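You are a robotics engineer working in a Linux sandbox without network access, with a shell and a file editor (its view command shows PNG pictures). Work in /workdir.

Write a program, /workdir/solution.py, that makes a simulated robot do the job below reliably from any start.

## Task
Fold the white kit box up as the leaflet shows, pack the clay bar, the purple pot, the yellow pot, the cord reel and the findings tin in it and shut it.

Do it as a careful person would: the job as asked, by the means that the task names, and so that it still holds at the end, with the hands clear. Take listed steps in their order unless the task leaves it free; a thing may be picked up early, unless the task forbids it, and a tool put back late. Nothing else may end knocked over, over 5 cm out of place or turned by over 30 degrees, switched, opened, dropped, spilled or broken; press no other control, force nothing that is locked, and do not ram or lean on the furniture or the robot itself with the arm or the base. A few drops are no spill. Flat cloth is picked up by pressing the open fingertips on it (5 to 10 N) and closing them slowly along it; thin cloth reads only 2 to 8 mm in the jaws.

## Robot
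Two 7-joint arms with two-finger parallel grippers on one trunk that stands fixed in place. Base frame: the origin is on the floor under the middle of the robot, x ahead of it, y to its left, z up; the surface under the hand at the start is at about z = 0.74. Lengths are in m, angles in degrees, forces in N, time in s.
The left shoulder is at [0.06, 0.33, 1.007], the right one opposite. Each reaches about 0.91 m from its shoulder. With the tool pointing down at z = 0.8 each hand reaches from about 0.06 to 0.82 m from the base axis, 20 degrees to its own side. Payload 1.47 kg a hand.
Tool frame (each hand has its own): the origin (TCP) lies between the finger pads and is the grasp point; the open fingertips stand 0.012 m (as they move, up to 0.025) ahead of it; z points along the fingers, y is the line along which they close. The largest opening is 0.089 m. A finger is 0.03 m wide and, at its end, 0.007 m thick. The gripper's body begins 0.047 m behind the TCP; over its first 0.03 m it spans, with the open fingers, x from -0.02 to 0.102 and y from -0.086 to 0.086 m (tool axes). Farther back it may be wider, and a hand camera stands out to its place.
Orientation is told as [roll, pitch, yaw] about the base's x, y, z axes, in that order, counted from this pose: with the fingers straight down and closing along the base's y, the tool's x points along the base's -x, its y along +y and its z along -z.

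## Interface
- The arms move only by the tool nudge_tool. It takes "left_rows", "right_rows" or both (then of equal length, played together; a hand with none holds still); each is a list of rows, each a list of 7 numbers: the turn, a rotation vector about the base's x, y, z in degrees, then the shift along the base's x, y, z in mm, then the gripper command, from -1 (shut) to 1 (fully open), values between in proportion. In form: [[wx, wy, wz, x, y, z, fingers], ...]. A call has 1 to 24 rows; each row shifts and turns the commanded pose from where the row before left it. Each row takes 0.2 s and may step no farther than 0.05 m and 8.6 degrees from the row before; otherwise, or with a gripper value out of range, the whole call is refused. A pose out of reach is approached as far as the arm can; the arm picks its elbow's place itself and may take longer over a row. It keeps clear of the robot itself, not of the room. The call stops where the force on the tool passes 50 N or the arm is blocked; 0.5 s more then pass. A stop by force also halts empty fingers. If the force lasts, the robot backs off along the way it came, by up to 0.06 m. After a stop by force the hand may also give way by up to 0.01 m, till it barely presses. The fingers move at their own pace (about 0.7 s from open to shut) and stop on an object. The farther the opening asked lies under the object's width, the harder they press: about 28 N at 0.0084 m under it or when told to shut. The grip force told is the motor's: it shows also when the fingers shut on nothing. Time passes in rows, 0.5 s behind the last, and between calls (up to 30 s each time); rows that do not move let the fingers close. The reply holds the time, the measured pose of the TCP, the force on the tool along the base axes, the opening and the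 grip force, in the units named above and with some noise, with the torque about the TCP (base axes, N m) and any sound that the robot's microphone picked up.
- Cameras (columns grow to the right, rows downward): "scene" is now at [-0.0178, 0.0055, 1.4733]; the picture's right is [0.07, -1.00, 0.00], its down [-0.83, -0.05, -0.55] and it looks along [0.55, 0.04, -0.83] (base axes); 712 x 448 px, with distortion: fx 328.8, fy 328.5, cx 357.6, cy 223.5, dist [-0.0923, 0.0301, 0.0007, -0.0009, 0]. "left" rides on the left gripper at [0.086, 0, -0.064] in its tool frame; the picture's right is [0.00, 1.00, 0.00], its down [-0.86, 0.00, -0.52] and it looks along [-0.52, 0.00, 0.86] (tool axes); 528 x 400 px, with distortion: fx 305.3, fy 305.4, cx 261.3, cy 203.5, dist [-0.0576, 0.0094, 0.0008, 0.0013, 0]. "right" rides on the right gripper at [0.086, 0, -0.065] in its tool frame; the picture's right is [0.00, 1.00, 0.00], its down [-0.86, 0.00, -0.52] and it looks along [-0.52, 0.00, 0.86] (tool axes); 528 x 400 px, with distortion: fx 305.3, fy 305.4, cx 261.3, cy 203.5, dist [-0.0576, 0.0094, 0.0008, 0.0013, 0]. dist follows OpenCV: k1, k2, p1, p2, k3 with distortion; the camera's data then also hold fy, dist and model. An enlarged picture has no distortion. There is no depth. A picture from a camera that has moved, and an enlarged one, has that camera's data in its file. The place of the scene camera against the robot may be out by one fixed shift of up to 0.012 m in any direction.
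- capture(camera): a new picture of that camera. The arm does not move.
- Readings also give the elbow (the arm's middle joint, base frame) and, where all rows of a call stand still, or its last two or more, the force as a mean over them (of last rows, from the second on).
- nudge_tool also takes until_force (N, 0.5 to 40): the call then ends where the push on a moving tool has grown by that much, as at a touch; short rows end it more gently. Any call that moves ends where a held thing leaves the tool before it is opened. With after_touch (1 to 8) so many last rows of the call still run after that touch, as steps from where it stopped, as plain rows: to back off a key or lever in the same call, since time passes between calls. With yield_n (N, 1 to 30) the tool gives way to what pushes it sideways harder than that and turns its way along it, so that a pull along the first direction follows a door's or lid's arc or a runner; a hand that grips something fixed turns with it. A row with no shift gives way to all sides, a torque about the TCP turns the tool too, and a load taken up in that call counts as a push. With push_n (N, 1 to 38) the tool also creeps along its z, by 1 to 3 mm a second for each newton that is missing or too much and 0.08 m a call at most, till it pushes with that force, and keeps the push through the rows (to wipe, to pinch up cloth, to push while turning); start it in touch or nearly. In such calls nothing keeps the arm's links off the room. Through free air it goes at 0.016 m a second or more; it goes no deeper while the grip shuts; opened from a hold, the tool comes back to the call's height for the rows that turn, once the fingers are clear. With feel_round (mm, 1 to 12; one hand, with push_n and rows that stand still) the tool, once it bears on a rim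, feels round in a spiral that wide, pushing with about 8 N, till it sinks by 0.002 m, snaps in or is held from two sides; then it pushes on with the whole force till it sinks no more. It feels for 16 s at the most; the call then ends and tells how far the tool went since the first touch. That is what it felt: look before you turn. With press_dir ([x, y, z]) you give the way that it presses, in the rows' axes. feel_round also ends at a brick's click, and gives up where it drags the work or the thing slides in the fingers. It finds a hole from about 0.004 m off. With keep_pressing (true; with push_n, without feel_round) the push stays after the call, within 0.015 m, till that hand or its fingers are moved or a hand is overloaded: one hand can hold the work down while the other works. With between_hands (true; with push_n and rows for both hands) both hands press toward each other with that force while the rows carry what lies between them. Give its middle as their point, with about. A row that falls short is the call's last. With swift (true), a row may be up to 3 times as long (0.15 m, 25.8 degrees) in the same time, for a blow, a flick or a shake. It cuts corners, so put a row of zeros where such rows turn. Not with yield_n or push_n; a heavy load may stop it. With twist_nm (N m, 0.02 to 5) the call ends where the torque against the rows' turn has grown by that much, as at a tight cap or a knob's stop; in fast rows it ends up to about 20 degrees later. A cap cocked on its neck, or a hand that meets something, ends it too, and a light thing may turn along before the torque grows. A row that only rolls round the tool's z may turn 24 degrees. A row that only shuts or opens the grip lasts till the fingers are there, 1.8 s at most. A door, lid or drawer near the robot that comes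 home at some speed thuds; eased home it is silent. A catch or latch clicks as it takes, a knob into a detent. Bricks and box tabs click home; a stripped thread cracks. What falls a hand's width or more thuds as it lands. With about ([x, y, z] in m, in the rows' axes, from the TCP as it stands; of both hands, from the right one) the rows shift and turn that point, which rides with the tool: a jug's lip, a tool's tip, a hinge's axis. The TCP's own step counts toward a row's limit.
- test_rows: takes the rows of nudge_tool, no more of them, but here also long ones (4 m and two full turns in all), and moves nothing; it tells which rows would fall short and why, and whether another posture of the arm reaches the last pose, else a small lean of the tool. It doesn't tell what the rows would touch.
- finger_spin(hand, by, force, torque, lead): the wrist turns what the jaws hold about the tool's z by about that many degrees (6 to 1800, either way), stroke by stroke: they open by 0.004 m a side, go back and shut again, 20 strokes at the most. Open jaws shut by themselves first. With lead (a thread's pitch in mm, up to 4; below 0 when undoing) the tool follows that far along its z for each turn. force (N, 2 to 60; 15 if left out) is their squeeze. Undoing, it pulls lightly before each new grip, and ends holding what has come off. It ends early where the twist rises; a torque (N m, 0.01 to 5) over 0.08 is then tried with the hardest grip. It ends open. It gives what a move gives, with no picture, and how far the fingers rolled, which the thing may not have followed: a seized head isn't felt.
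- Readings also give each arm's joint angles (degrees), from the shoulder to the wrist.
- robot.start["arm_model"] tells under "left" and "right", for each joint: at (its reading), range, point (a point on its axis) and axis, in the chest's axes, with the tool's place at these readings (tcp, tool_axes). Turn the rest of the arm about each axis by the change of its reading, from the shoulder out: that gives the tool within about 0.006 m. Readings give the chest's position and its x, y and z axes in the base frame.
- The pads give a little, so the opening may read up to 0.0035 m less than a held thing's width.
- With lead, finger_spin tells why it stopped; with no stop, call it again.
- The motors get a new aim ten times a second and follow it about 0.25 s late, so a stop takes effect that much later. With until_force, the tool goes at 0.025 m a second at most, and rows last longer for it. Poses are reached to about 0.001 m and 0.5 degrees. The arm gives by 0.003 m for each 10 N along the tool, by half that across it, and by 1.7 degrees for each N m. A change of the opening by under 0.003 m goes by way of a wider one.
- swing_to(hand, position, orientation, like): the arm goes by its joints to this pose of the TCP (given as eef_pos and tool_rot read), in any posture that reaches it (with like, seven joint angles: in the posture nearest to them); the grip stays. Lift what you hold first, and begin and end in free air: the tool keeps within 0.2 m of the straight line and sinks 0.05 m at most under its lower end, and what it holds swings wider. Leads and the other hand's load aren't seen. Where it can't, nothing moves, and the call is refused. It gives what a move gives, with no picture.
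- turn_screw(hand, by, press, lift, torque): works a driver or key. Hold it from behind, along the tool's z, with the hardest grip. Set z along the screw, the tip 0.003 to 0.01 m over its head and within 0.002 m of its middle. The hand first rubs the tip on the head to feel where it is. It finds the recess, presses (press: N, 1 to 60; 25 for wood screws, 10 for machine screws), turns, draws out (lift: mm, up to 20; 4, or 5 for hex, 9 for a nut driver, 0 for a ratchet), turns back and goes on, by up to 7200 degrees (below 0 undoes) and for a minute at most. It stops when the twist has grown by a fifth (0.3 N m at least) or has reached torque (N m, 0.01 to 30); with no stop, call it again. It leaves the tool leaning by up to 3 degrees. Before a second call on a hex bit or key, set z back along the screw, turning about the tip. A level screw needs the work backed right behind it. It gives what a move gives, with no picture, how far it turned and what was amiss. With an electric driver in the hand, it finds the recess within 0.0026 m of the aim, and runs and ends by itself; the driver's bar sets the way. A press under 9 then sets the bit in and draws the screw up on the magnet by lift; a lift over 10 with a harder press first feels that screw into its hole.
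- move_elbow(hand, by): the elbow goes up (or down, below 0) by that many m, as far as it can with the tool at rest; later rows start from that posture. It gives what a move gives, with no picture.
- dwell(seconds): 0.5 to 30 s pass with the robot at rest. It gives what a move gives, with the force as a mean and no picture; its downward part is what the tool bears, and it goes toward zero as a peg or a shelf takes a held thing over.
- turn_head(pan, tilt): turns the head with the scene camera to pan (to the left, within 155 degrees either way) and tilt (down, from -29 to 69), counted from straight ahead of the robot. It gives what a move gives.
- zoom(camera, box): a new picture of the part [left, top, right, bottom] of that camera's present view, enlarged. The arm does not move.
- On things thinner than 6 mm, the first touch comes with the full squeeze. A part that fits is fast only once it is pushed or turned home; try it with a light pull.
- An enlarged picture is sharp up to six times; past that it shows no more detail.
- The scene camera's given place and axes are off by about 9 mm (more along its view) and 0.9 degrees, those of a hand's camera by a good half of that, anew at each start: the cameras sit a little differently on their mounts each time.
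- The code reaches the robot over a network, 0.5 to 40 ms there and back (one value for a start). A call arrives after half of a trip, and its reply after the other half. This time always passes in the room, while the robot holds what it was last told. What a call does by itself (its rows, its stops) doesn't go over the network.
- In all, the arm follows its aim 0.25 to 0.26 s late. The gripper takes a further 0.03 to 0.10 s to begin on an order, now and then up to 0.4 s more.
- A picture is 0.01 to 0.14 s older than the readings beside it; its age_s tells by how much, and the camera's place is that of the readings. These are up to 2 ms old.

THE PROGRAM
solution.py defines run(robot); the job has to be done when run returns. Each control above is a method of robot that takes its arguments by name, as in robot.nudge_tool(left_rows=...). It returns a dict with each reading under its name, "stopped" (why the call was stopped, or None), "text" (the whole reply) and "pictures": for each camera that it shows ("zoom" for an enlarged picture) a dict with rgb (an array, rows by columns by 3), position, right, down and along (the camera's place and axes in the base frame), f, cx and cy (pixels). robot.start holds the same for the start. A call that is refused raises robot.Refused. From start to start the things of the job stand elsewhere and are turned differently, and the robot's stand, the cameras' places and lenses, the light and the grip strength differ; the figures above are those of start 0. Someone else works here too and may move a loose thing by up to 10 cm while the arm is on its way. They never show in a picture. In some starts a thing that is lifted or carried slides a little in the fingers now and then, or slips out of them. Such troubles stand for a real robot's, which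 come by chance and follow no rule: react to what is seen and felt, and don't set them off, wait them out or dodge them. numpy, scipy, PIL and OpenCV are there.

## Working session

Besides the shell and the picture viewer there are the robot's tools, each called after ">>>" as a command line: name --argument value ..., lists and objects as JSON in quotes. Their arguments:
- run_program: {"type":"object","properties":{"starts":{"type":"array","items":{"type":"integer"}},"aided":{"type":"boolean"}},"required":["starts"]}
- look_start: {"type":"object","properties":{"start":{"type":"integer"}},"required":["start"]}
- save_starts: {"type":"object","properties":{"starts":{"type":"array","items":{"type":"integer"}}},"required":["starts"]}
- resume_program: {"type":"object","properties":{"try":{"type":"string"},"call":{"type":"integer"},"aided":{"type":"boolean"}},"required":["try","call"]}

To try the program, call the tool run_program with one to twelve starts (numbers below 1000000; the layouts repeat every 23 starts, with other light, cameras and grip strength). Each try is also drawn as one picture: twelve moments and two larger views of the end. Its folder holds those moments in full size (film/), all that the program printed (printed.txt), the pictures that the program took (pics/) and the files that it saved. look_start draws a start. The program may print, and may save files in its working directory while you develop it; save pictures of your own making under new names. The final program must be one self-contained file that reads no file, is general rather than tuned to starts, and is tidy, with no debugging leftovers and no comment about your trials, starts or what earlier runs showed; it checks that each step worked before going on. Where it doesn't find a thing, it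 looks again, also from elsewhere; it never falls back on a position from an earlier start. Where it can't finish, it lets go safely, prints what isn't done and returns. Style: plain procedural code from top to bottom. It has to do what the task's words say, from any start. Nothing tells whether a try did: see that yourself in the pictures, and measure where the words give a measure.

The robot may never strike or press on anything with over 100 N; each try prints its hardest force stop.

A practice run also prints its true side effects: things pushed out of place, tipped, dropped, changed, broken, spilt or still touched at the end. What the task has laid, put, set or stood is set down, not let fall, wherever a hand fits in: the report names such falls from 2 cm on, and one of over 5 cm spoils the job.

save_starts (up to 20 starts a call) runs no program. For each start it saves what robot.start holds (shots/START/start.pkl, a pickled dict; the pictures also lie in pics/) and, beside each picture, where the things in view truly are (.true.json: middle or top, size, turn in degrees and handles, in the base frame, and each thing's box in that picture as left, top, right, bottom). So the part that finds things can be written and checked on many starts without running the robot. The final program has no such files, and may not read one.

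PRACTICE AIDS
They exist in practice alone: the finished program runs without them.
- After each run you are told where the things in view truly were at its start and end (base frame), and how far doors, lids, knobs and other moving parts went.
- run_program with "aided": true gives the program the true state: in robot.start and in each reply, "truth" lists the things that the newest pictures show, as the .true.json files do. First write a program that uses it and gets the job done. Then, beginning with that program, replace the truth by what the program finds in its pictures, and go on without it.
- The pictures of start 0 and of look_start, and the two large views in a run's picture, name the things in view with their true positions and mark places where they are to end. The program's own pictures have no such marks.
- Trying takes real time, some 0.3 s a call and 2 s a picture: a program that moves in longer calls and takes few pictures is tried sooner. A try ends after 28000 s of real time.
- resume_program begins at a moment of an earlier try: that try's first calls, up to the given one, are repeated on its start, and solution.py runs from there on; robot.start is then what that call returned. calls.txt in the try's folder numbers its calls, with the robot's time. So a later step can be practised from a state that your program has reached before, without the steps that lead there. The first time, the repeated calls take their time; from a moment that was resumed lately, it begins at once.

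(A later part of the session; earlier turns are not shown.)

```bash
cd /workdir; cat src/p7.py
```

```text
# ---------------------------------------------------------------- carrying the things

BAR_SLOTS = [(51, 0)]
ROUND_SLOTS = [(13, 36), (13, -36), (-33, 36), (-33, -36)]
SPARE_SLOTS = [(x, y) for x in range(45, -40, -12) for y in range(-60, 61, 12)]


def footprint(name, yaw):
    """Points round a thing's middle, along its outline."""
    length, width, _ = size_of(name)
    outline = ring(mirrored([(-length / 2, width / 2), (length / 2, width / 2)]), 8)
    if length == width:
        outline *= length / 2 / np.linalg.norm(outline, axis=1, keepdims=True)
    return np.c_[outline, np.zeros(len(outline))] @ about_z(yaw).T


def obstacles(skip):
    """Points on the box, in the space under its panels and on all things but one."""
    axes, origin = panel_frames(S["folds"])["lid"]
    lid = np.array([(x, y, 1.5) for x in range(145, 260, 20) for y in range(-60, 61, 20)]) @ axes.T + origin
    card = np.r_[box_points(), lid]
    points = [card] + [card[card[:, 2] > drop] - drop * UP for drop in range(25, 200, 25)]
    for name in set(S["things"]) - {skip}:
        outline = base_of(name) + footprint(name, S["things"][name][2] - S["box"][2])
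        points += [outline + size_of(name)[2] * part * UP for part in (0.5, 1)]
    return np.concatenate(points)


def clearance(pose, width, points):
    """The least gap between the hand, opened so wide, and these points or the clutter on the table."""
    half, sunk = width / 2, 24 - tip_ahead(width / 44.5 - 1)
    blocks = np.array([  # each from and to: (toward the camera, aside, up from the fingertips)
        [(-15.5, half, 0), (15.5, half + 7, 8)], [(-15.5, half, 8), (15.5, half + 13, 39)],
        [(-15.5, 0, 39), (15.5, half + 22, 58)], [(-20, 0, 58 - sunk), (20, 49 + 0.42 * width, 85)],
        [(-33, 0, 69 - sunk), (33, 50, 144)], [(33, 0, 72 - sunk), (105, 22, 108)],
        [(-58, 0, 102 - sunk), (0, 40, 144)], [(-55, 0, 144), (55, 55, 330)]])
    axes = tool_axes(pose[3:]) * (1, 1, -1)
    local = (points - pose[:3]) @ axes
    local[:, 1] = abs(local[:, 1])
    outside = np.maximum(blocks[:, 0] - local[:, None], local[:, None] - blocks[:, 1])
    gaps = np.linalg.norm(outside.clip(0), axis=-1) + outside.max(-1).clip(max=0)
    skin = np.array([(x, s * high[1], z) for low, high in blocks for x in np.linspace(low[0], high[0], 3)
                     for z in np.linspace(low[2], high[2], 4) for s in (1, 0, -1)]) @ axes.T + pose[:3]
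    return min(gaps.min(), headroom(to_world(skin)).min() - 5)


def cross_to(hand, goal, name=None):
    """Bring the hand to a pose, climbing only over what is in the way of it or of the named thing."""
    start, goal = np.r_[tip(hand), turn_of(hand)], np.array(goal, float)
    for pose in (start, goal):
        home = bearing(shoulder(hand) - pose[:3])
        pose[3] = (pose[3] - home) % 360 + home
    goal[3] += 360 * round((bearing(shoulder(hand) - start[:3]) - bearing(shoulder(hand) - goal[:3])) / 360)
    points, parts = obstacles(name), np.linspace(0, 1, 13)[:, None]
    width = max(opening(hand), 44.5 * (S["grip"][hand] + 1))
    radius = 30 + (size_of(name)[0] / 2 if name else 0)
    aside = np.r_[np.cross(UP, goal[:3] - start[:3]), 0, 0, 0] / (np.linalg.norm((goal - start)[:2]) + 20)
    routes = []
    for bow in (0, 50, -50, 100, -100):
        poses = start + (goal - start) * parts + aside * bow * np.sin(np.pi * parts ** 1.5)
        if not S["held"]:  # upright for most of the way, which keeps the wrist away from the shoulder
            poses[:, 4:] = start[4:] * (1 - 3 * parts).clip(0) + goal[4:] * (3 * parts - 2).clip(0)
        for pose in poses:
            pose[3:] = within_reach(hand, pose[:3], pose[3:])
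            under = points[np.linalg.norm(points[:, :2] - pose[:2], axis=1) < radius, 2]
            pose[2] = max([pose[2], 42, *(under + 22)])
            while clearance(pose, width, points) < 12 and pose[2] < 260:
                pose[2] += 12
        raised = np.maximum(poses[:, 2] - np.linspace(start[2], goal[2], 13), 0) > 1
        heights = np.pad(poses[:, 2] * raised, 1)
        poses[:, 2] = np.max([poses[:, 2], heights[2:], heights[:-2]], 0)
        off_table = np.max(30 - charted("ledge", to_world(poses[:, :3]))).clip(0) if S["held"] else 0
        too_near = max(0, *(220 - from_shoulder(OTHER[hand], pose) for pose in poses))
        routes.append((poses[:, 2].mean() + 0.1 * abs(bow) + 2 * off_table + too_near, bow, poses))
    poses = min(routes)[2]
    if not S["held"] and wandering(hand) > 32:  # left as it is, the elbow would swing outward on the way
        move(hand, *poses[:5], step=45)
        right_the_elbow(hand)
        poses = poses[5:]
    move(hand, *poses, goal, step=25 if S["held"] else 45)


def grip_pose(base, azimuth, pitch):
    """The fingertips' place and turn when they hold a thing that stands at base, leaning away from their camera."""
    turn = (azimuth, -pitch * cosd(azimuth), -pitch * sind(azimuth))
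    depth = (17 - 15.5 * sind(pitch)) / cosd(pitch)
    return np.r_[np.add(base, 22 * UP) + tool_axes(turn)[:, 2] * depth, turn]


def can_reach(hand, pose):
    """Not too far, clear of both arms, and not so near the right shoulder that the right elbow swings outward."""
    lean = np.linalg.norm(pose[4:])
    if from_shoulder(OTHER[hand], pose) < 220:
        return False
    if hand == "right" and from_shoulder(hand, pose) < min(245 + 8 * lean, 370):
        return False
    camera_clear = abs(wrapped(pose[3] - bearing(shoulder(hand) - pose[:3]))) > 50
    return camera_clear and stretch(hand, pose[:3], pose[3:]) <= (13 if lean > 47 else 0)


def base_of(name):
    place = S["things"][name]
    return to_box((*place[:2], S["table"] + 3 * in_tray(place)))


def can_right(name, twist, pitch):
    """Whether a round thing on its side is held with its top toward the camera, so that leaning back stands it up."""
    length, _, height = size_of(name)
    return length == height and abs(wrapped(twist - 90)) < 30 and pitch <= 6


def plan_grip(name):
    """The best way to take a thing: its worth, the least gap, the hand, the azimuth, the pitch and the span held."""
    length, width, _ = size_of(name)
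    yaw = S["things"][name][2] - S["box"][2]
    holds = [(azimuth, width) for azimuth in range(0, 360, 12)]
    if length != width:
        holds = [(yaw, width), (yaw + 90, length), (yaw + 180, width), (yaw + 270, length)]
    points, ways = obstacles(name), []
    for hand in SIGN:
        for azimuth, span in holds:
            failures = sum(abs(wrapped(azimuth - old)) < 25 for *which, old in S["tried"] if which == [name, hand])
            for pitch in range(0, 55, 6):
                pose = grip_pose(base_of(name), azimuth, pitch)
                if can_reach(hand, pose):
                    gap = clearance(pose, span + 16, points)
                    arm = pose[:3] - shoulder(hand)
                    strain = 0.03 * abs(wrapped(azimuth - bearing(arm))) + 0.01 * np.linalg.norm(arm)
                    strain += 0.03 * max(-SIGN[hand] * pose[1], 0) + max(stretch(hand, pose[:3], pose[3:]), 0)
                    strain += 0.3 * max(370 - np.linalg.norm(arm[:2]), 0)
                    worth = 3 * min(gap, 5) + 0.5 * min(gap, 22) - 0.25 * pitch - 0.1 * span - strain
                    worth += 25 * (gap > 3 and can_right(name, azimuth - yaw, pitch)) - 4 * failures
                    ways.append((worth, gap, hand, azimuth, pitch, span))
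    return max(ways, default=(0, -np.inf, None, 0, 0, width))


def holding(hand, span):
    return span - 6 < opening(hand) < span + 4


def pick_up(name):
    """Take a thing and lift it off."""
    _, gap, hand, azimuth, pitch, span = plan_grip(name)
    if gap < -1:
        raise RuntimeError(f"there is no room for the fingers round the {name}")
    pose, wide = grip_pose(base_of(name), azimuth, pitch), (span + 16) / 44.5 - 1
    S["tried"].append((name, hand, azimuth))
    make_way(hand)
    S["grip"][hand] = wide
    cross_to(hand, pose + (0, 0, 50, 0, 0, 0), name)
    pause(0.5)
    before, size = S["things"][name], size_of(name)
    if not see_thing(name, before, 14, capture(hand), 0.4) or np.linalg.norm((S["things"][name] - before)[:2]) > 9:
        raise RuntimeError(f"the {name} has moved")
    if size != size_of(name):
        raise RuntimeError(f"the {name} does not lie as it seemed to")
    if size[0] != size[1]:
        azimuth += (S["things"][name][2] - before[2] + 90) % 180 - 90
    pose = grip_pose(base_of(name), azimuth, pitch)
    pose[:3] -= tool_axes(pose[3:])[:, 2] * (tip_ahead(span / 44.5 - 1) - tip_ahead(wide))
    move(hand, pose + (0, 0, 30, 0, 0, 0))
    if shift(hand, pose[:3] - tip(hand), 10, until_force=5) and tip(hand)[2] > pose[2] + 4:
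        raise RuntimeError(f"the fingers came down on the {name}")
    shift(hand, (0, 0, 0), grip=(span - 14) / 44.5 - 1)
    if not holding(hand, span):
        raise RuntimeError(f"the {name} was missed")
    S["held"] = (name, hand, pitch, span, azimuth - (S["things"][name][2] - S["box"][2]))
    shift(hand, (0, 0, 20), 2)


def set_down(goal, nudge=0):
    """Lower the held thing until it stands, push it a little along x if asked to, and let go."""
    name, hand, _, span, _ = S["held"]
    cross_to(hand, goal + (-nudge, 0, 38, 0, 0, 0), name)
    touched = shift(hand, (0, 0, -46), 20, until_force=3)
    if not holding(hand, span):
        raise RuntimeError(f"the {name} slipped out of the fingers")
    if not touched or tip(hand)[2] > goal[2] + 14:
        raise RuntimeError(f"the {name} did not come to stand")
    shift(hand, (nudge, 0, 0.5), 2)
    shift(hand, (0, 0, 0), grip=(span + 9) / 44.5 - 1)
    S["held"], S["things"][name] = None, np.r_[to_world(goal[:3])[:2], goal[3] + S["box"][2] - S["held"][4]]
    S["tried"].clear()
    shift(hand, (0, 0, 75 - tip(hand)[2]), 5)
    park(hand)


def room_round(world_places, busy):
    """How far places on the table are from its edge, from its clutter and from the busy points."""
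    gap = np.min(np.linalg.norm(world_places[:, None, :2] - busy[:, :2], axis=-1), 1)
    return np.min([gap, charted("room", world_places) - 10, charted("ledge", world_places)], 0)


def places_aside(box):
    """Places on the table for the held thing, best first: near, roomy and clear of the box's way to a pose."""
    name, hand, stage = *S["held"][:2], STAGES[S["stage"]]
    grid = level_grid(S["box"][:2] + (100, 0), 400, 20, 0).reshape(-1, 3)
    busy = np.r_[to_world(obstacles(name))[::3, :2], swept(stage, box[None])[0],
                 laid_at(stage["fingers"], box[None])[0]]
    gap = room_round(grid, busy) - size_of(name)[0] / 2
    for pose in (S["box"], box):
        gap[inside(stage["outline"].tolist(), to_box(grid, pose))] = -100
    places, gap = to_box(grid[gap > 0]), gap[gap > 0]
    strain = np.array([min(stretch(h, place, (0, 0, 0)) for h in SIGN) for place in places]).clip(0)
    return places[np.argsort(0.05 * np.linalg.norm(places - tip(hand), axis=1) + 0.5 * strain - gap.clip(max=35))[:60]]


def pose_aside(box, pitch):
    """The hand's pose at a place aside, if possible one from which the thing can be taken again without leaning."""
    name, hand, _, span, twist = S["held"]
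    points, poses = obstacles(name), []
    for place in places_aside(box):
        for swing in (0, 30, -30, 60, -60):
            pose = grip_pose(place, bearing(place - shoulder(hand)) + swing, pitch)
            if can_reach(hand, pose) and clearance(pose, span + 9, points) > 8:
                S["things"][name] = np.r_[to_world(place)[:2], pose[3] + S["box"][2] - twist]
                _, gap, _, _, next_pitch, _ = plan_grip(name)
                if gap > 5 and not next_pitch:
                    return pose
                poses.append(pose)
                break
    return poses[0] if poses else None


def stand_aside(box):
    """Stand the held thing on the table, clear of the box's way to a pose, and upright again if the grip allows."""
    name, _, pitch, _, twist = S["held"]
    upright = pose_aside(box, pitch + 50) if can_right(name, twist, pitch) else None
    pose = pose_aside(box, pitch) if upright is None else upright
    if pose is None:
        raise RuntimeError(f"there is no room to stand the {name}")
    set_down(pose)
    if pose is upright:
        S["tilt"][name] = 0
    see_from_head(name)


def plan_draw(name):
    """How shut fingertips best get onto a thing's top: the least gap, the hand, its pose and the way to draw."""
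    top, points = base_of(name) + (size_of(name)[2] + 5) * UP, obstacles(name)
    poses = [(hand, np.r_[top, toward + side, lean * cosd(toward), lean * sind(toward)]) for hand in SIGN
             for toward in range(0, 360, 12) for side in (90, -90) for lean in (10, 22, 32, 42, 52)]
    poses = [(clearance(pose, 0, points), hand, pose) for hand, pose in poses if can_reach(hand, pose)]
    if not poses:
        raise RuntimeError(f"the {name} is out of reach")
    gap, hand, pose = max(poses, key=lambda way: min(way[0], 30) - 0.1 * np.linalg.norm(way[2][4:])
                          - 0.2 * max(stretch(way[1], top, way[2][3:]), -15))

    def worth(way):
        path = pose + np.outer((0.3, 0.6, 1), np.r_[way, 0, 0, 0])
        room = room_round(to_world(path[:, :3]), to_world(points))
        tight = min(*(room - 22), *(clearance(at, 0, points) for at in path), 5)
        upright, leaning = (stretch(hand, path[-1, :3], turn) for turn in ((0, 0, 0), pose[3:]))
        return 8 * tight + min(room[-1], 90) - 0.4 * max(upright, 0) - 4 * max(leaning + 10, 0)

    ways = [length * about_z(toward)[:, 0] for toward in range(0, 360, 12) for length in (40, 60)]
    return gap, hand, pose, max(ways, key=worth)


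def draw_out(name):
    """Press on a thing that cannot be gripped where it lies and draw it out. Tells whether there was room to."""
    gap, hand, pose, way = plan_draw(name)
    if gap < -6:
        return False
    make_way(hand)
    S["grip"][hand] = -1
    cross_to(hand, pose + (0, 0, 20, 0, 0, 0), name)
    touch_down(hand, base_of(name)[2] + size_of(name)[2])
    shift(hand, (0, 0, 0), 3, push_n=6, press_dir=-UP)
    shift(hand, way, 18, push_n=6, press_dir=-UP)
    S["things"][name] += (*world_way(way)[:2], 0)
    shift(hand, (0, 0, 45), 3)
    return True


def make_room(name):
    """Give the fingers room round a thing: stand a neighbour aside, draw the thing out or slide the box away."""
    place = S["things"][name]
    loose = set(S["things"]) - set(S["packed"]) - {name}
    neighbours = [other for other in loose if gap_to(other, place) < 110 and plan_grip(other)[1] > 2]
    if neighbours:
        nearest = min(neighbours, key=lambda other: gap_to(other, place))
        find_thing(nearest)
        if plan_grip(name)[1] < 2 < plan_grip(nearest)[1]:
            pick_up(nearest)
            stand_aside(S["box"])
    elif not draw_out(name):
        place_box("lid")


# ---------------------------------------------------------------- packing

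def count_packed():
    """Find the box again, and in it what has been packed. What now lies elsewhere no longer counts."""
    park_both()
    view = look()
    for name, place in list(S["packed"].items()):
        S["things"][name] = np.r_[to_world((*place[:2], 0))[:2], place[2] + S["box"][2]]
        if not see_thing(name, S["things"][name], 14, view, 0.5) and see_from_head(name):
            del S["packed"][name]


def free_slot():
    """The hand's pose at the first slot that has room for the held thing and the fingers, and the nudge into it."""
    name, hand, pitch, span, twist = S["held"]
    choices = [(ROUND_SLOTS, (0, 180), 6), (ROUND_SLOTS if pitch else SPARE_SLOTS, range(0, 360, 15), 0)]
    if name == "clay bar":
        choices = [(BAR_SLOTS, (twist + 90, twist - 90), 0 if S["packed"] else 6)]
    points, others = obstacles(name), set(S["things"]) - {name}

    def gap(x, y, azimuth):
        outline, pose = to_world(footprint(name, azimuth - twist) + (x, y, 0)), grip_pose((x, y, 3), azimuth, pitch)
        covered = np.r_[outline, [outline.mean(0)]]
        fits = all(gap_to(other, covered).min() > 2 for other in others) and can_reach(hand, pose)
        return clearance(pose, span + 9, points) if fits else -9

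    for slots, azimuths, nudge in choices:
        for x, y in slots:
            gaps = [gap(x - nudge, y, azimuth) for azimuth in azimuths]
            if max(gaps) > (1 if pitch else -3):
                return grip_pose((x, y, 3), azimuths[np.argmax(gaps)], pitch), nudge
    return None


def against_wall(name):
    """Whether a thing in the tray lies where a wing or the flap is to come down."""
    outline = base_of(name) + footprint(name, S["things"][name][2] - S["box"][2])
    return abs(outline[:, 1]).max() > 77 or outline[:, 0].min() < -61


def pack(name):
    """Put a thing into the tray. If need be, room is made round it and it is stood upright or nearer first."""
    for tries in range(7):
        count_packed()
        if name in S["packed"]:
            return
        moved_things()
        find_thing(name)
        cramped = plan_grip(name)[1] < 2
        if cramped and not in_tray(S["things"][name]):
            make_room(name)
            continue
        if cramped and tries < 3 and against_wall(name) and draw_out(name):
            continue
        if not cramped:
            pick_up(name)
            slot = None if tries < 3 and can_right(name, S["held"][4], S["held"][2]) else free_slot()
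            if slot is None:
                stand_aside(S["box"])
                continue
            set_down(*slot)
        S["packed"][name] = np.r_[base_of(name)[:2], S["things"][name][2] - S["box"][2]]
    raise RuntimeError(f"the {name} does not go into the tray")
```

```bash
cd /workdir; cp prog_102.py solution.py; for d in runs/104_start*; do echo == $d; ls $d | head -20 | tr '\n' ' '; echo; grep -n "DROP\|PRINT" $d/log.txt | cut -c1-200; done; cat tools/slip_dev.py; cat src/p9.py
```

```text
== runs/104_start183
calls.txt data.pkl film film.png log.txt pics printed.txt solution.py 
284:PRINT Trouble in lock_front: the front did not roll over the ears
512:DROP clay bar [32. -58. 73. 270. -0. 12.]
513:PRINT Trouble in pack: dropped
598:DROP purple pot [22. -56. 73. 376. -0. -0.]
599:PRINT Trouble in pack: dropped
684:DROP yellow pot [14. -46. 73. 359. -0. 0.]
685:PRINT Trouble in pack: dropped
770:DROP cord reel [-39. 36. 70. 360. 0. 0.]
771:PRINT Trouble in pack: dropped
877:PRINT Trouble in pack: stopped in row 10 (left hand): the held thing left the tool; the commanded pose is now the measured one
1001:PRINT The box is folded, packed and shut.
== runs/104_start92
calls.txt data.pkl film film.png log.txt pics printed.txt solution.py 
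509:DROP clay bar [35. -27. 73. -85. -0. 0.]
510:PRINT Trouble in pack: dropped
599:DROP purple pot [7. 36. 47. 0. 0. 0.]
600:PRINT Trouble in pack: dropped
688:DROP yellow pot [26. -58. 73. 360. -30. -0.]
689:PRINT Trouble in pack: dropped
789:DROP cord reel [-40. -22. 73. 27. 0. 0.]
790:PRINT Trouble in pack: dropped
909:DROP findings tin [-86. -84. 73. 301. 0. 0.]
910:PRINT Trouble in pack: dropped
1047:PRINT The box is folded, packed and shut.
== runs/104_start94
calls.txt data.pkl film film.png log.txt pics printed.txt solution.py 
75:PRINT Trouble in fold_side: stopped in row 4 (right hand): the force on the tool passed its limit at 50 N (the readings are from after the stop); the commanded pose is now the measured one
534:DROP clay bar [169. -243. 46. 327. -0. -0.]
535:PRINT Trouble in pack: dropped
620:DROP purple pot [86. -112. 83. 353. -18. 2.]
621:PRINT Trouble in pack: dropped
714:DROP yellow pot [11. -70. 73. -1. -0. -0.]
715:PRINT Trouble in pack: dropped
832:DROP cord reel [85. -236. 42. 0. -0. 0.]
833:PRINT Trouble in pack: dropped
934:DROP findings tin [-42. -43. 73. 356. -0. 0.]
935:PRINT Trouble in pack: dropped
1075:PRINT The box is folded, packed and shut.
== runs/104_start96
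calls.txt data.pkl film film.png log.txt pics printed.txt solution.py 
426:PRINT Trouble in crease_wing: the fingers found nothing under them
532:DROP clay bar [295. -18. 187. 369. -16. 1.]
533:PRINT Trouble in pack: dropped
688:DROP purple pot [471. 75. 42. 338. -50. 20.]
689:PRINT Trouble in pack: dropped
731:PRINT Trouble in pack: the purple pot was missed
859:DROP yellow pot [7. -49. 73. 0. -0. 0.]
860:PRINT Trouble in pack: dropped
953:DROP cord reel [-47. 2. 73. 1. 0. 0.]
954:PRINT Trouble in pack: dropped
1092:DROP findings tin [-0. -89. 73. -4. 0. -0.]
1093:PRINT Trouble in pack: dropped
1216:PRINT The box is folded, packed and shut.

_move = move; DROPPED = set()
def move(hand, *path, **k):
    if S.get('held') and S['held'][0] not in DROPPED and len(path) > 8 and S['folds']['back'] > 20:
        n = S['held'][0]; DROPPED.add(n); rng = np.random.default_rng()
        pts = np.array(path); fine = np.concatenate([np.linspace(a, b, 10, endpoint=False) for a, b in zip(pts, pts[1:])])
        near = np.flatnonzero(np.all(abs(fine[:, :2]) < (105, 118), 1))
        i = rng.choice(near) if len(near) and rng.random() < 0.7 else rng.integers(len(fine))
        _move(hand, *pts[:i // 10 + 1], fine[i], **k)
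        shift(hand, (0, 0, 0), 2, grip=(S['held'][3] + 5) / 44.5 - 1); shift(hand, (0, 0, 0), 2, grip=(S['held'][3] - 14) / 44.5 - 1)
        log('DROP', n, fine[i].round())
        raise RuntimeError('dropped')
    return _move(hand, *path, **k)


# ---------------------------------------------------------------- the job

def lift_clear(hand):
    if opening(hand) > 1 and S["now"][hand + "_grip_force"] > 5:
        shift(hand, (0, 0, 0), grip=min((opening(hand) + 12) / 44.5 - 1, 1))
    if tip(hand)[2] < 130:
        shift(hand, (0, 0, 20), 2)
        shift(hand, (0, 0, 150 - tip(hand)[2]), 8, until_force=15)
    if wandering(hand) > 32:
        right_the_elbow(hand)


def back_off():
    """Stand a carried thing on the table, let go of everything and lift both hands clear."""
    if S["held"] and holding(S["held"][1], S["held"][3]):
        hand = S["held"][1]
        try:
            shift(hand, (0, 0, 15), 2)
            stand_aside(S["box"])
        except (RuntimeError, S["robot"].Refused):
            shift(hand, (0, 0, -tip(hand)[2]), 24, until_force=3)
    S["held"] = None
    for hand in sorted(SIGN, key=lambda hand: -np.hypot(*tip(hand)[:2])):
        with suppress(RuntimeError):  # one arm may be in the other's way until that one has risen too
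            lift_clear(hand)
    park_both()


def recover():
    """After a trouble: back off, see how things stand, and bring the box back if it has been moved."""
    back_off()
    if "chart" not in S:
        return
    view = look()
    if S["panel"] not in (None, "front", "flap", "lid"):
        measure_fold(view, S["panel"], np.arange(0, 131, 1.5), family(S["panel"]))
    if S["stage"] and S["placed"] is not None and np.linalg.norm((S["box"] - S["placed"]) * (1, 1, 3)) > 45:
        place_box(S["stage"])


def attempt(step, *arguments):
    """Do a step, several times if need be. Tells whether it was done."""
    for tries in range(5):
        try:
            if tries:
                recover()
            step(*arguments)
            return True
        except (RuntimeError, ValueError, cv2.error, S["robot"].Refused) as trouble:
            print(f"Trouble in {step.__name__}: {trouble}")
    return False


STEPS = [
    ("raise the arms", raise_arms),
    ("find the box", find_box),
    ("look over the table", survey),
    ("fold the left side up", fold_side, "left"),
    ("bring the card into reach", place_box, "tray"),
    ("fold the right side up", fold_side, "right"),
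    ("fold the right ears in", fold_ears, "right"),
    ("fold the left ears in", fold_ears, "left"),
    ("fold the front up", raise_front),
    ("lock the front over the ears", lock_front),
    ("bring the lid into reach", place_box, "lid"),
    ("fold the flap", crease_flap),
    ("fold the right wing", crease_wing, "right"),
    ("fold the left wing", crease_wing, "left"),
    ("raise the back and the lid", raise_lid),
    *[("pack the " + name, pack, name) for name in THINGS],
    ("shut the lid", shut_lid),
]


def run(robot):
    S.update(robot=robot, now=robot.start, table=740.0, box=np.zeros(3), grip={"left": 1, "right": 1}, clicks=0,
             folds=dict.fromkeys(PANELS, 0.0), steady=set(PANELS), panel=None, stage=None, placed=None,
             things={}, tilt=dict.fromkeys(THINGS, 0), packed={}, held=None, tried=[])
    for number, (_, step, *arguments) in enumerate(STEPS):
        if not attempt(step, *arguments):
            attempt(back_off)
            print("Not done: " + ", ".join(words for words, *_ in STEPS[number:]) + ".")
            return
    print("The box is folded, packed and shut.")
```

```bash
cd /workdir; ls runs | tail -30; cat runs/102_start97/printed.txt; sed -n 868,880p runs/104_start183/log.txt | cut -c1-260; echo; sed -n 55,80p runs/104_start94/log.txt | cut -c1-260; grep -l "left the tool\|slipped" runs/*/printed.txt
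```

```text
095_start54
096_start137
097_start55
098_start55
099_start55
100_start160
100_start77
100_start78
100_start86
100_start89
101_start183
101_start92
101_start93
101_start94
101_start95
101_start96
102_start102
102_start103
102_start97
102_start98
102_start99
103_start104
103_start105
103_start106
103_start107
103_start110
104_start183
104_start92
104_start94
104_start96
Trouble in pack: stopped in row 17 (right hand): the held thing left the tool; the commanded pose is now the measured one
The box is folded, packed and shut.
 spot findings tin t90 r14 0.45
 spot findings tin t180 r14 0.74
 spot findings tin t0 r4 0.74
 see_thing findings tin err[2.4 -0.8 0. ]
507 [968] pick_up/move/move: L[-156.2 -139.9 42.5] f[0.9 -0.7 0.7] w60 
508 [971] pack/pick_up/shift: L[-156.7 -139.2 13.8] f[-0.1 -0.1 -0.2] w60 
509 [972] pack/pick_up/shift: L[-157.1 -140.4 11.8] f[-0.1 -0.1 0.2] w44 
510 [973] pack/pick_up/shift: L[-158.8 -140.2 32.6] f[0.1 0.5 -0.5] w44 <findings[308 -424 771 0] b[-157 -134]> 
511 [976] cross_to/move/move: L[-118.6 -108.5 73. ] f[-0.2 0.4 -0.2] w30 <findings[306 -385 750 0] b[-146 -96]> STOP stopped in row 10 (left hand): the held thing left the tool; the commanded pose is now the measured one
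PRINT Trouble in pack: stopped in row 10 (left hand): the held thing left the tool; the commanded pose is now the measured one
512 [976] back_off/lift_clear/shift: L[-118.5 -108.8 91.8] f[-0.1 -1.2 -0.3] w30 
513 [979] back_off/lift_clear/shift: L[-119.3 -108.5 152.2] f[-0.5 -0.2 0.1] w30 
514 [980] back_off/lift_clear/right_the_elbow: L[-119.6 -108.5 151.8] f[-0.5 -0.4 -0.8] w30 

 spot cord reel t0 r30 0.89
 spot cord reel t0 r4 0.85
 see_thing cord reel err[-0.9 0.3 0. ]
 spot findings tin t0 r460 0.88
 spot findings tin t0 r30 0.84
 spot findings tin t0 r4 0.82
 see_thing findings tin err[-0.1 0.5 0. ]
>> fold_side left at call 49
50 [74] travel/move/move: R[-42.7 -52.7 17.2] f[-0.4 0.5 0. ] off[0 0 0 0] 
51 [77] hold_down/touch_down/shift: R[-42.1 -55. 3.1] f[-0.1 -0. 0.3] STOP touch
52 [78] pin/hold_down/shift: R[-41.7 -55. 2.9] f[-1.7 -0.2 6.6] 
53 [80] pin/hold_down/shift: R[-40.2 -55. 2.8] f[-9.1 -0.8 24.5] off[2 -1 0 0] 
 fit_box 0.99 err[-0.6 0.4 -0.2]
55 [83] travel/move/move: L[-45.1 148.7 36. ] f[-0.3 0.7 -0.4] (r[-9 -1 24]) off[0 -1 0 0] 
56 [85] lift_edge/come_down/shift: L[-45.4 147.8 8.8] f[0.3 -0.1 -0.2] (r[-9 -1 24]) 
57 [88] <genexpr>/lift_edge/shift: L[-45.9 148.3 0.1] f[-0.8 0.5 0.8] (r[-8 -1 25]) STOP touch
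58 [88] <genexpr>/lift_edge/shift: L[-45.9 148.3 0. ] f[-1.5 1.8 3.6] (r[-8 -1 25]) 
59 [90] <genexpr>/lift_edge/shift: L[-45.2 142.8 0.1] f[2.1 14.2 9.6] (r[-8 -1 25]) 
60 [91] <genexpr>/lift_edge/shift: L[-45.3 142.6 0.1] f[2.4 13.3 7. ] (r[-8 -1 23]) 
61 [92] start_crease/<genexpr>/lift_edge: L[-46.2 138.9 10.8] f[-0.8 0.8 -0.4] (r[-4 0 9]) off[1 -3 0 0] STOP stopped in row 4 (right hand): the force on the tool passed its limit at 50 N (the readings are from after the stop); the commanded pose is now the me
PRINT Trouble in fold_side: stopped in row 4 (right hand): the force on the tool passed its limit at 50 N (the readings are from after the stop); the commanded pose is now the measured one
62 [93] back_off/lift_clear/shift: L[-46.5 139. 31. ] f[0.3 -0.5 0.1] 
63 [99] back_off/lift_clear/shift: L[-45.5 139. 149.5] f[0.1 0. -0.3] 
64 [100] back_off/lift_clear/shift: R[-39.4 -57.5 22.4] f[0.1 -0.1 -0.2] 
65 [105] back_off/lift_clear/shift: R[-39.4 -56.7 149.7] f[0.3 -0.2 0.1] 
66 [109] cross_to/move/move: R[-108.9 -327. 340.3] f[-0.3 0.2 -0.1] 
runs/066_start1/printed.txt
runs/092_start54/printed.txt
runs/102_start97/printed.txt
runs/104_start183/printed.txt
```

```bash
cd /workdir; cat src/p5.py
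```

```text
# ---------------------------------------------------------------- folding the tray

def touch_down(hand, height):
    """Lower the hand until it touches what is expected at this height."""
    way = tip(hand)[2] - height + 5
    if not shift(hand, (0, 0, -way), int(way / 1.5), until_force=3):
        raise RuntimeError("the fingers found nothing under them")
    if tip(hand)[2] - lowest_corner(hand) > height + 5:
        raise RuntimeError("the fingers came down on something else")


def come_down(hand, place, turn):
    """Bring the fingertips down beside the card, feeling for anything that has been put there."""
    travel(hand, (*place[:2], 36), turn)
    if shift(hand, (0, 0, place[2] - 36), 6, until_force=6) and tip(hand)[2] > place[2] + 4:
        raise RuntimeError("the fingers came down on something else")


def follow(holder, before):
    """The card has slid as far as the hand that holds it down has given way."""
    S["box"] = S["box"] + (*world_way(tip(holder) - before)[:2], 0)


def hold_down(hand, x, y, turn=(0, 0, 0), newtons=25):
    """Pin the card to the table with one hand, and keep pressing."""
    travel(hand, (x, y, 16), turn)
    touch_down(hand, 3)
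    touched = tip(hand)
    shift(hand, (0, 0, -3))
    shift(hand, (0, 0, 0), 8, push_n=newtons, keep_pressing=True, press_dir=-UP)
    follow(hand, touched)


def pin(hand, x, y, turn=(0, 0, 0)):
    """Hold the card down and make sure that it lies where it is thought to."""
    hold_down(hand, x, y, turn)
    look()
    if np.linalg.norm(tip(hand)[:2] - (x, y)) > 12:
        raise RuntimeError("the box has moved")


def let_go(hand):
    shift(hand, (0, 0, 75), 4)
    stand_by(hand)


def work_on(name):
    S["panel"] = name
    S["steady"] -= set(family(name))


def check_fold(name, low, high, hand_view=None):
    head_view = look()
    measure_fold(hand_view or head_view, name, np.arange(0, 131, 1.5), family(name))
    if not low <= S["folds"][name] <= high:
        raise RuntimeError(f"the {name} stands at {S['folds'][name]:.0f} degrees")


def lift_edge(hand, edge, out, turn, radius, newtons, angles):
    """Press a fingertip against a flat panel's cut edge and carry it up along its arc. Tells whether it held."""
    out, held = np.array([*out, 0.0]), tip(OTHER[hand])
    come_down(hand, (*edge, 9) + 10 * out, turn)
    level = lowest_corner(hand) + 0.4
    if not shift(hand, (0, 0, level - 1.5 - tip(hand)[2]), 8, until_force=2):
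        shift(hand, (0, 0, level + 0.2 - tip(hand)[2]))
    if tip(hand)[2] > level + 1.8:
        raise RuntimeError("the fingers came down on something else")
    shift(hand, (0, 0, -1.2))
    shift(hand, (0, 0, 0), 8, push_n=newtons, press_dir=-out)
    shift(hand, (0, 0, 1.2))
    for start, end in zip((0, *angles), angles):
        arc = [radius * (out * cosd(a) + UP * sind(a)) for a in np.linspace(start, end, int((end - start) / 7) + 1)]
        middle = (start + end) / 2
        play({hand: [[0, 0, 0, *way, -1] for way in np.diff(arc, axis=0)]},
             push_n=newtons, press_dir=-out * cosd(middle) - UP * sind(middle))
        bearing_on = np.linalg.norm(force(hand)) > 2.5
        if not bearing_on:
            break
    clear = tip(hand) + 15 * UP
    move(hand, clear, (*edge, clear[2]) + 18 * out)
    follow(OTHER[hand], held)
    return bearing_on


def start_crease(hand, edge, out, turn, radius, newtons=14, angles=(28, 55)):
    """Lift a flat panel so far that it stays off the table and a finger fits under it."""
    if not any(lift_edge(hand, edge, out, turn, radius, newtons, angles) for _ in range(3)):
        raise RuntimeError("the fingertip slips off the card's edge")


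def push_path(crease, out, radius, angles):
    """Where the fingertips are while they push a panel from outside through these angles."""
    out = np.array([*out, 0.0])
    path = []
    for a in angles:
        if a <= 90:
            aside, height = radius * cosd(a) + 14, max(3, radius * sind(a) - 20)
        else:
            aside = (radius - 13) * cosd(a) + 1.5 * sind(a) + np.interp(a, (130, 160), (12.5, 6))
            height = (radius - 13) * sind(a) - 1.5 * cosd(a) - np.interp(a, (130, 160), (8, 0))
        path.append((*crease, 1.5) + aside * out + height * UP)
    return path


def push_over(hand, crease, out, turn, radius, angle, seconds):
    """Get under a started panel, push it over to an angle and hold it there until the crease has set."""
    path = push_path(crease, out, radius, (0, 30, 45, 60, 75, 90, *np.linspace(100, angle, int((angle - 82) / 11))))
    start = path[0] + np.r_[out, 0] * 4 + 1.5 * UP
    if np.linalg.norm(tip(hand) - start) > 60:
        travel(hand, start + 30 * UP, turn)
    move(hand, start, *path[1:], step=12)
    pause(seconds)
    move(hand, *path[-2:5:-2], path[5], path[4] + np.r_[out, 0] * 20 + 50 * UP, step=20)


def fold_side(hand):
    s, name = SIGN[hand], hand + " side"
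    clear_the_way()
    work_on(name)
    crossed = shoulder(hand)[1] * s < -150
    pin(OTHER[hand], -45, -55 * s, (0, 10 * crossed, 0))
    if S["folds"][name] < 20:
        start_crease(hand, (-45, 138.2 * s), (0, s), (0, 0, 0), 49.2)
    push_over(hand, (-45, 89 * s), (0, s), (0, 0, 0), 49.2, 127, 8)
    let_go(OTHER[hand])
    stand_by(hand)
    check_fold(name, 55, 100)


def fold_ears(hand):
    """Sweep both ears of one side inward, then stand that side up again."""
    s = SIGN[hand]
    clear_the_way()
    work_on(hand + " side")
    pin(OTHER[hand], 0, -60 * s)
    for end, ear in ((-1, hand + " front ear"), (1, hand + " back ear")):
        if S["folds"][ear] < 75:
            path = [(end * x, s * y, z) for x, y, z in (
                (120, 132, 10), (120, 95, 10), (120, 78, 11), (114, 64, 15), (102, 53, 21), (85, 48, 24), (68, 46, 24),
                (50, 52, 24), (40, 62, 24), (36, 72, 24), (42, 58, 24), (45, 70, 80))]
            come_down(hand, path[0], (0, 0, 15 * s))
            move(hand, *path[1:10], step=10)
            pause(0.5)
            move(hand, *path[10:], step=20)
    come_down(hand, (0, 140 * s, 15), (0, 0, 0))
    move(hand, (0, 115 * s, 20), (0, 102 * s, 24), step=10)
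    pause(4)
    move(hand, (0, 135 * s, 24), (0, 140 * s, 80))
    let_go(OTHER[hand])
    stand_by(hand)
    view = look()
    measure_fold(view, hand + " side", range(40, 101, 3), [hand + " side"])
    for ear in (hand + " front ear", hand + " back ear"):
        measure_fold(view, ear, range(0, 131, 3), [ear])
    if min(S["folds"][hand + " front ear"], S["folds"][hand + " back ear"]) < 75:
        raise RuntimeError("an ear is not folded in")


def raise_front():
    """Start the creases of the rim and the inner wall, then push the front wall upright."""
    clear_the_way()
    work_on("front")
    pin("left", 50, 15, (0, 15, 0))
    if not S["folds"]["rim"]:
        start_crease("right", (-179.5, 0), (-1, 0), (90, 0, 0), 52, 8, (28, 55, 62))
        S["folds"].update(rim=16, inner=7)
    else:
        travel("right", (-200, 0, 60), (0, 0, 0), height=110)
    move("right", (-205, 0, 50, 0, -15, 0), (-205, 0, 18))
    move("right", (-205, 0, 7), (-190, 0, 7), (-175, 0, 15),
         *[(-85.9 - 95 * cosd(a), 0, 95 * sind(a) - 23.8) for a in (32, 42, 52)],
         *[(-92.6 - 77 * cosd(a), 0, 77 * sind(a) - 2.5) for a in (58, 70, 82, 92)], step=10)
    pause(4)
    move("right", (-130, 0, 72), (-175, 0, 55, 90, 0, 0))
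    S["folds"]["front"] = 41
    let_go("left")
    stand_by("right")
    check_fold("front", 20, 70)


def roll_front():
    """While one hand holds the sides upright by their back ears, roll the front over the front ears."""
    path = [(-140, 62), (-118, 78), (-98, 89), (-80, 95), (-66, 95), (-54, 88), (-43, 74), (-33, 60), (-28, 47)]
    if S["folds"]["inner"] > 40:
        path = [(-140, 66), (-100, 66), (-80, 64), (-62, 62), (-46, 57), (-32, 48)]
    travel("right", (-185, -20, path[0][1]), (90, 0, -15), height=130)
    travel("left", (75, 0, 64), (0, 0, 0), grip=1, height=90)
    lean = turn_of("left")[1:].clip(-3, 3)
    play({"left": [[lean[1], -lean[0], 0, 0, 0, 0, 1]]})  # level, so that both fingers bear alike
    shift("left", (0, 0, -28), 10, until_force=6)
    shift("left", (-5, 0, 0), 8, push_n=14, keep_pressing=True, press_dir=-UP)
    if tip("left")[2] < 26:
        raise RuntimeError("the fingers missed the back ears")
    caught = move("right", *[(x, -20, z) for x, z in (*path, (-32, 35), (-40, 26))], step=8, until_force=25)
    S["folds"].update(rim=45, inner=62)
    pause(2)
    if caught or tip("left")[2] < 12 or tip("right")[2] > 40:
        raise RuntimeError("the front did not roll over the ears")
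    shift("left", (0, 0, 50), 3)


def seat_front():
    """One hand pushes the inner wall's tabs along the floor to their slots, and the other presses them home."""
    hold_down("left", 98, 45, (0, 0, 18), 30)
    x = tip("right")[0]
    move("right", (x + 9, -16, 21, 0, 3, -10), (x + 2, -16, 14), step=8)
    shift("right", (-14, 0, -1), 7)
    shift("right", (0, 0, 0), 14, push_n=15, press_dir=(-1, 0, 0))
    if abs(tip("right")[0] + 55) > 20:
        raise RuntimeError("the inner wall is not where it should be")
    shift("right", (0, 0, -8), 14, push_n=22, keep_pressing=True, press_dir=-UP)
    shift("left", (0, 20, 80), 4)
    S["box"] = S["box"] + (*world_way((tip("right")[0] + 53.5, 0, 0))[:2], 0)
    move("left", (40, 72, 85, 0, 0, 20), (-73, 68, 80), (-73, 68, 68))
    touch_down("left", 54)
    shift("left", (0, 0, 0), 12, push_n=32, keep_pressing=True, press_dir=-UP)
    shift("right", (18, 0, 16), 3)
    let_go("right")
    let_go("left")


def lock_front():
    if not S["clicks"]:
        roll_front()
        seat_front()
    if not S["clicks"]:
        raise RuntimeError("the front's tabs did not click home")
    S["folds"].update({"front": 90, "rim": 87, "inner": 93, "left side": 89, "right side": 89})
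    S["steady"] |= {"left side", "right side", "rim", "left back ear", "right back ear"}
    S.update(panel=None, stage=None)
    look()
```

```bash
cd /workdir; for s in 92 94 96 183; do echo == $s; grep -n "DROP\|>> pack\|pack/pick_up/shift\|pack/set_down/shift\|draw_out" runs/104_start$s/log.txt | cut -c1-170 | awk '{k=$0; sub(/^[0-9]+:[0-9]+ \[[0-9]+\] /,"",k); split(k,a,":"); if (a[1]!=p) print k; p=a[1]}'; done
```

```text
== 92
472:>> pack clay bar at call 328
pack/pick_up/shift: R[126.7 -216. 6.3] f[-0.3 -0.4 -0.5] w44 
509:DROP clay bar [35. -27. 73. -85. -0. 0.]
pack/pick_up/shift: L[32.2 -23.2 8.9] f[0.6 0.6 -0.1] w43 
pack/set_down/shift: L[46.6 -2.3 8.3] f[0. 0. 0.4] w28 <clay[458 22 754 0] b[46 -2]> STOP touch
564:>> pack purple pot at call 368
pack/pick_up/shift: R[205.3 -242.6 8.4] f[-0.2 -0.7 0.3] w55 
599:DROP purple pot [7. 36. 47. 0. 0. 0.]
pack/pick_up/shift: L[11.2 33.3 9.9] f[0.2 0.2 0.4] w55 
pack/set_down/shift: L[8.2 35.1 8. ] f[0.1 0.2 -0.8] w38 <purple[414 53 756 0] b[7 35]> STOP touch
653:>> pack yellow pot at call 405
pack/pick_up/shift: R[410.6 -304.2 14.1] f[-0.3 -0.9 -0.3] w56 
688:DROP yellow pot [26. -58. 73. 360. -30. -0.]
pack/pick_up/shift: R[18.6 -59.2 11. ] f[-0.2 1. -0.6] w55 
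pack/set_down/shift: R[7.7 -35.6 8.7] f[0.7 0.2 0.1] w38 <yellow[424 -17 756 0] b[8 -36]> STOP touch
752:>> pack cord reel at call 449
pack/pick_up/shift: R[-40. -142.9 6.7] f[0.1 0.5 -0.2] w56 
789:DROP cord reel [-40. -22. 73. 27. 0. 0.]
pack/pick_up/shift: R[-35.5 -23. 10.6] f[-0.8 0.2 -0.2] w56 
pack/set_down/shift: R[-38.3 36.8 8.7] f[0.3 -0. -0.1] w40 <cord[368 48 756 2] b[-39 36]> STOP touch
866:>> pack findings tin at call 487
pack/pick_up/shift: L[-123.6 -123.5 8.6] f[-1.1 -1. -0.5] w60 
909:DROP findings tin [-86. -84. 73. 301. 0. 0.]
pack/pick_up/shift: L[-118. -80.9 7.4] f[0.6 0.7 0.4] w60 
pack/set_down/shift: L[-38.7 -37.7 7.7] f[0.5 0.7 0.4] w44 <findings[373 -26 753 180] b[-44 -38]> STOP touch
== 94
496:>> pack clay bar at call 345
pack/pick_up/shift: R[185.4 -266.3 7.4] f[-0.3 0.4 0.6] w43 
534:DROP clay bar [169. -243. 46. 327. -0. -0.]
pack/pick_up/shift: R[173.7 -239.5 5.6] f[0.2 0.3 -0.6] w44 
pack/set_down/shift: R[46.3 -0.2 7.3] f[-0.3 0.7 -0.2] w28 <clay[422 42 754 0] b[46 -1]> STOP touch
586:>> pack purple pot at call 387
pack/pick_up/shift: R[361.8 -339.8 14. ] f[-0.7 0.3 0.4] w55 
620:DROP purple pot [86. -112. 83. 353. -18. 2.]
pack/pick_up/shift: R[82.1 -157.2 7.9] f[0.2 -0.7 -0.1] w55 
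pack/set_down/shift: R[7.6 34.7 8.5] f[0.7 0.4 0.2] w38 <purple[374 65 756 0] b[8 35]> STOP touch
680:>> pack yellow pot at call 428
pack/pick_up/shift: R[263.6 -170.3 6.5] f[0.3 -0.8 0.2] w55 
714:DROP yellow pot [11. -70. 73. -1. -0. -0.]
draw_out/touch_down/shift: L[10.9 -68.5 31.2] f[0.1 0.6 0.3] STOP touch
pack/draw_out/shift: L[11. -68.8 31.1] f[-1.6 2.1 6.8] 
pack/pick_up/shift: R[-14.3 -42.1 10.2] f[-0.4 -0.1 0. ] w55 
pack/set_down/shift: R[7.7 -36.2 8.6] f[-0.6 -0.9 0.5] w39 <yellow[395 -3 756 1] b[8 -36]> STOP touch
798:>> pack cord reel at call 476
pack/pick_up/shift: R[87.3 -240.2 9.3] f[-0.3 0.1 -0.1] w56 
832:DROP cord reel [85. -236. 42. 0. -0. 0.]
pack/pick_up/shift: R[85.8 -233.4 7.3] f[0.4 -0.7 -0.2] w56 
pack/set_down/shift: R[-37.7 36.5 7.6] f[0.4 0.4 0.2] w40 <cord[329 52 755 0] b[-38 36]> STOP touch
894:>> pack findings tin at call 513
pack/pick_up/shift: L[-100.7 -183.3 8.1] f[0.1 -0.6 0.2] w60 
934:DROP findings tin [-42. -43. 73. 356. -0. 0.]
draw_out/touch_down/shift: R[-41.7 -42. 24.7] f[0. -0.2 0.8] STOP touch
pack/draw_out/shift: R[-40.6 -41.6 24.5] f[-1. -1.2 7.6] 
== 96
491:>> pack clay bar at call 327
pack/pick_up/shift: L[425.4 -30.3 13.9] f[0.1 0.4 0.5] w43 
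532:DROP clay bar [295. -18. 187. 369. -16. 1.]
draw_out/touch_down/shift: L[284.1 -5.4 25.9] f[0.2 -0.8 1. ] STOP touch
make_room/draw_out/shift: L[284.6 -5.7 25.8] f[-1.4 1.6 5.8] 
pack/pick_up/shift: L[302.7 50.4 5.2] f[0.3 -0.3 0.1] w44 
pack/set_down/shift: L[46.8 1.7 7.4] f[-0.4 0.7 0.1] w28 <clay[458 73 754 1] b[46 3]> STOP touch
653:>> pack purple pot at call 405
pack/pick_up/shift: L[517.6 59.1 17.4] f[0.3 1.2 0. ] w55 
688:DROP purple pot [471. 75. 42. 338. -50. 20.]
pack/pick_up/shift: L[467.3 79.1 16.2] f[0.1 0.2 -1.2] w55 <purple[923 200 752 0] b[523 70]> 
pack/set_down/shift: L[7.6 36.4 7.8] f[0.3 -0.1 0.4] w38 <purple[416 101 756 0] b[8 36]> STOP touch
824:>> pack yellow pot at call 476
pack/pick_up/shift: R[240.7 -188.9 7.3] f[0.1 -0. 0.2] w55 
859:DROP yellow pot [7. -49. 73. 0. -0. 0.]
pack/pick_up/shift: R[8.2 -49. 9.9] f[0.3 -0.1 0.2] w56 
pack/set_down/shift: R[7. -36.4 7.7] f[-0.4 -0.1 0.5] w38 <yellow[426 30 756 0] b[9 -36]> STOP touch
918:>> pack cord reel at call 515
pack/pick_up/shift: R[161.3 -193.2 7.2] f[0.5 0.1 -0.9] w56 
953:DROP cord reel [-47. 2. 73. 1. 0. 0.]
pack/pick_up/shift: L[-47.8 0.8 10.3] f[0.3 -0. -1.2] w56 
pack/set_down/shift: L[-38.2 35.3 8. ] f[-0.4 -1. 0.7] w40 <cord[371 95 755 0] b[-37 36]> STOP touch
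1055:>> pack findings tin at call 584
pack/pick_up/shift: R[172.3 -328. 6.5] f[-0.6 0.1 -0.3] w60 
1092:DROP findings tin [-0. -89. 73. -4. 0. -0.]
pack/pick_up/shift: R[0.4 -167.8 9.2] f[0.5 1.4 0.2] w59 
pack/set_down/shift: R[-37.3 -35.9 9.5] f[0.3 -0.2 0.1] w43 <findings[379 24 753 180] b[-39 -36]> STOP touch
== 183
478:>> pack clay bar at call 341
pack/pick_up/shift: R[-14.4 -270.2 11.4] f[0.6 -0.7 -0.7] w44 ELBOW-368 J[-16.7, 15.0, -3.8] 
512:DROP clay bar [32. -58. 73. 270. -0. 12.]
pack/pick_up/shift: L[31.4 -53.7 14.3] f[-0.8 0.1 -0.3] w44 
pack/set_down/shift: L[45.6 -5.9 13.2] f[-1.2 -0.5 1.3] w28 <clay[454 -231 754 0] b[46 -1]> STOP touch
567:>> pack purple pot at call 384
pack/pick_up/shift: R[62. -298.9 7.4] f[0.2 1.3 0.3] w55 ELBOW-385 J[-17.0, 29.7, -2.3] 
598:DROP purple pot [22. -56. 73. 376. -0. -0.]
pack/pick_up/shift: R[21.3 -52.2 9.4] f[-0.7 -0.3 0.5] w55 
pack/set_down/shift: R[6.4 34.7 7. ] f[-0.9 0.5 -0.1] w38 <purple[407 -210 756 0] b[8 35]> STOP touch
653:>> pack yellow pot at call 421
pack/pick_up/shift: R[224.3 -346.6 7.2] f[-0. 0.2 -0.4] w55 ELBOW-391 J[-11.8, 61.4, -3.7] 
684:DROP yellow pot [14. -46. 73. 359. -0. 0.]
pack/pick_up/shift: R[12.7 -45.1 11.6] f[-0.4 -0.6 -0.5] w55 
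pack/set_down/shift: R[7.4 -35.3 9.6] f[0.3 -0.9 0.5] w38 <yellow[430 -276 756 0] b[8 -35]> STOP touch
738:>> pack cord reel at call 457
pack/pick_up/shift: R[-93.1 -253.9 7.1] f[-0.6 0.2 -0.8] w56 ELBOW-369 J[-17.4, 9.5, -10.2] 
770:DROP cord reel [-39. 36. 70. 360. 0. 0.]
pack/pick_up/shift: L[-36.1 35. 11.3] f[1.2 0.4 0.8] w56 
pack/set_down/shift: L[-37.8 35.3 8.7] f[-0.1 -0.5 0.7] w40 <cord[362 -225 755 0] b[-39 36]> STOP touch
840:>> pack findings tin at call 498
pack/pick_up/shift: L[-156.7 -139.2 13.8] f[-0.1 -0.1 -0.2] w60 
pack/set_down/shift: L[-35.6 -36.4 13.9] f[0.4 0.4 -0.5] w44 <findings[385 -293 753 1] b[-40 -36]> STOP touch
```

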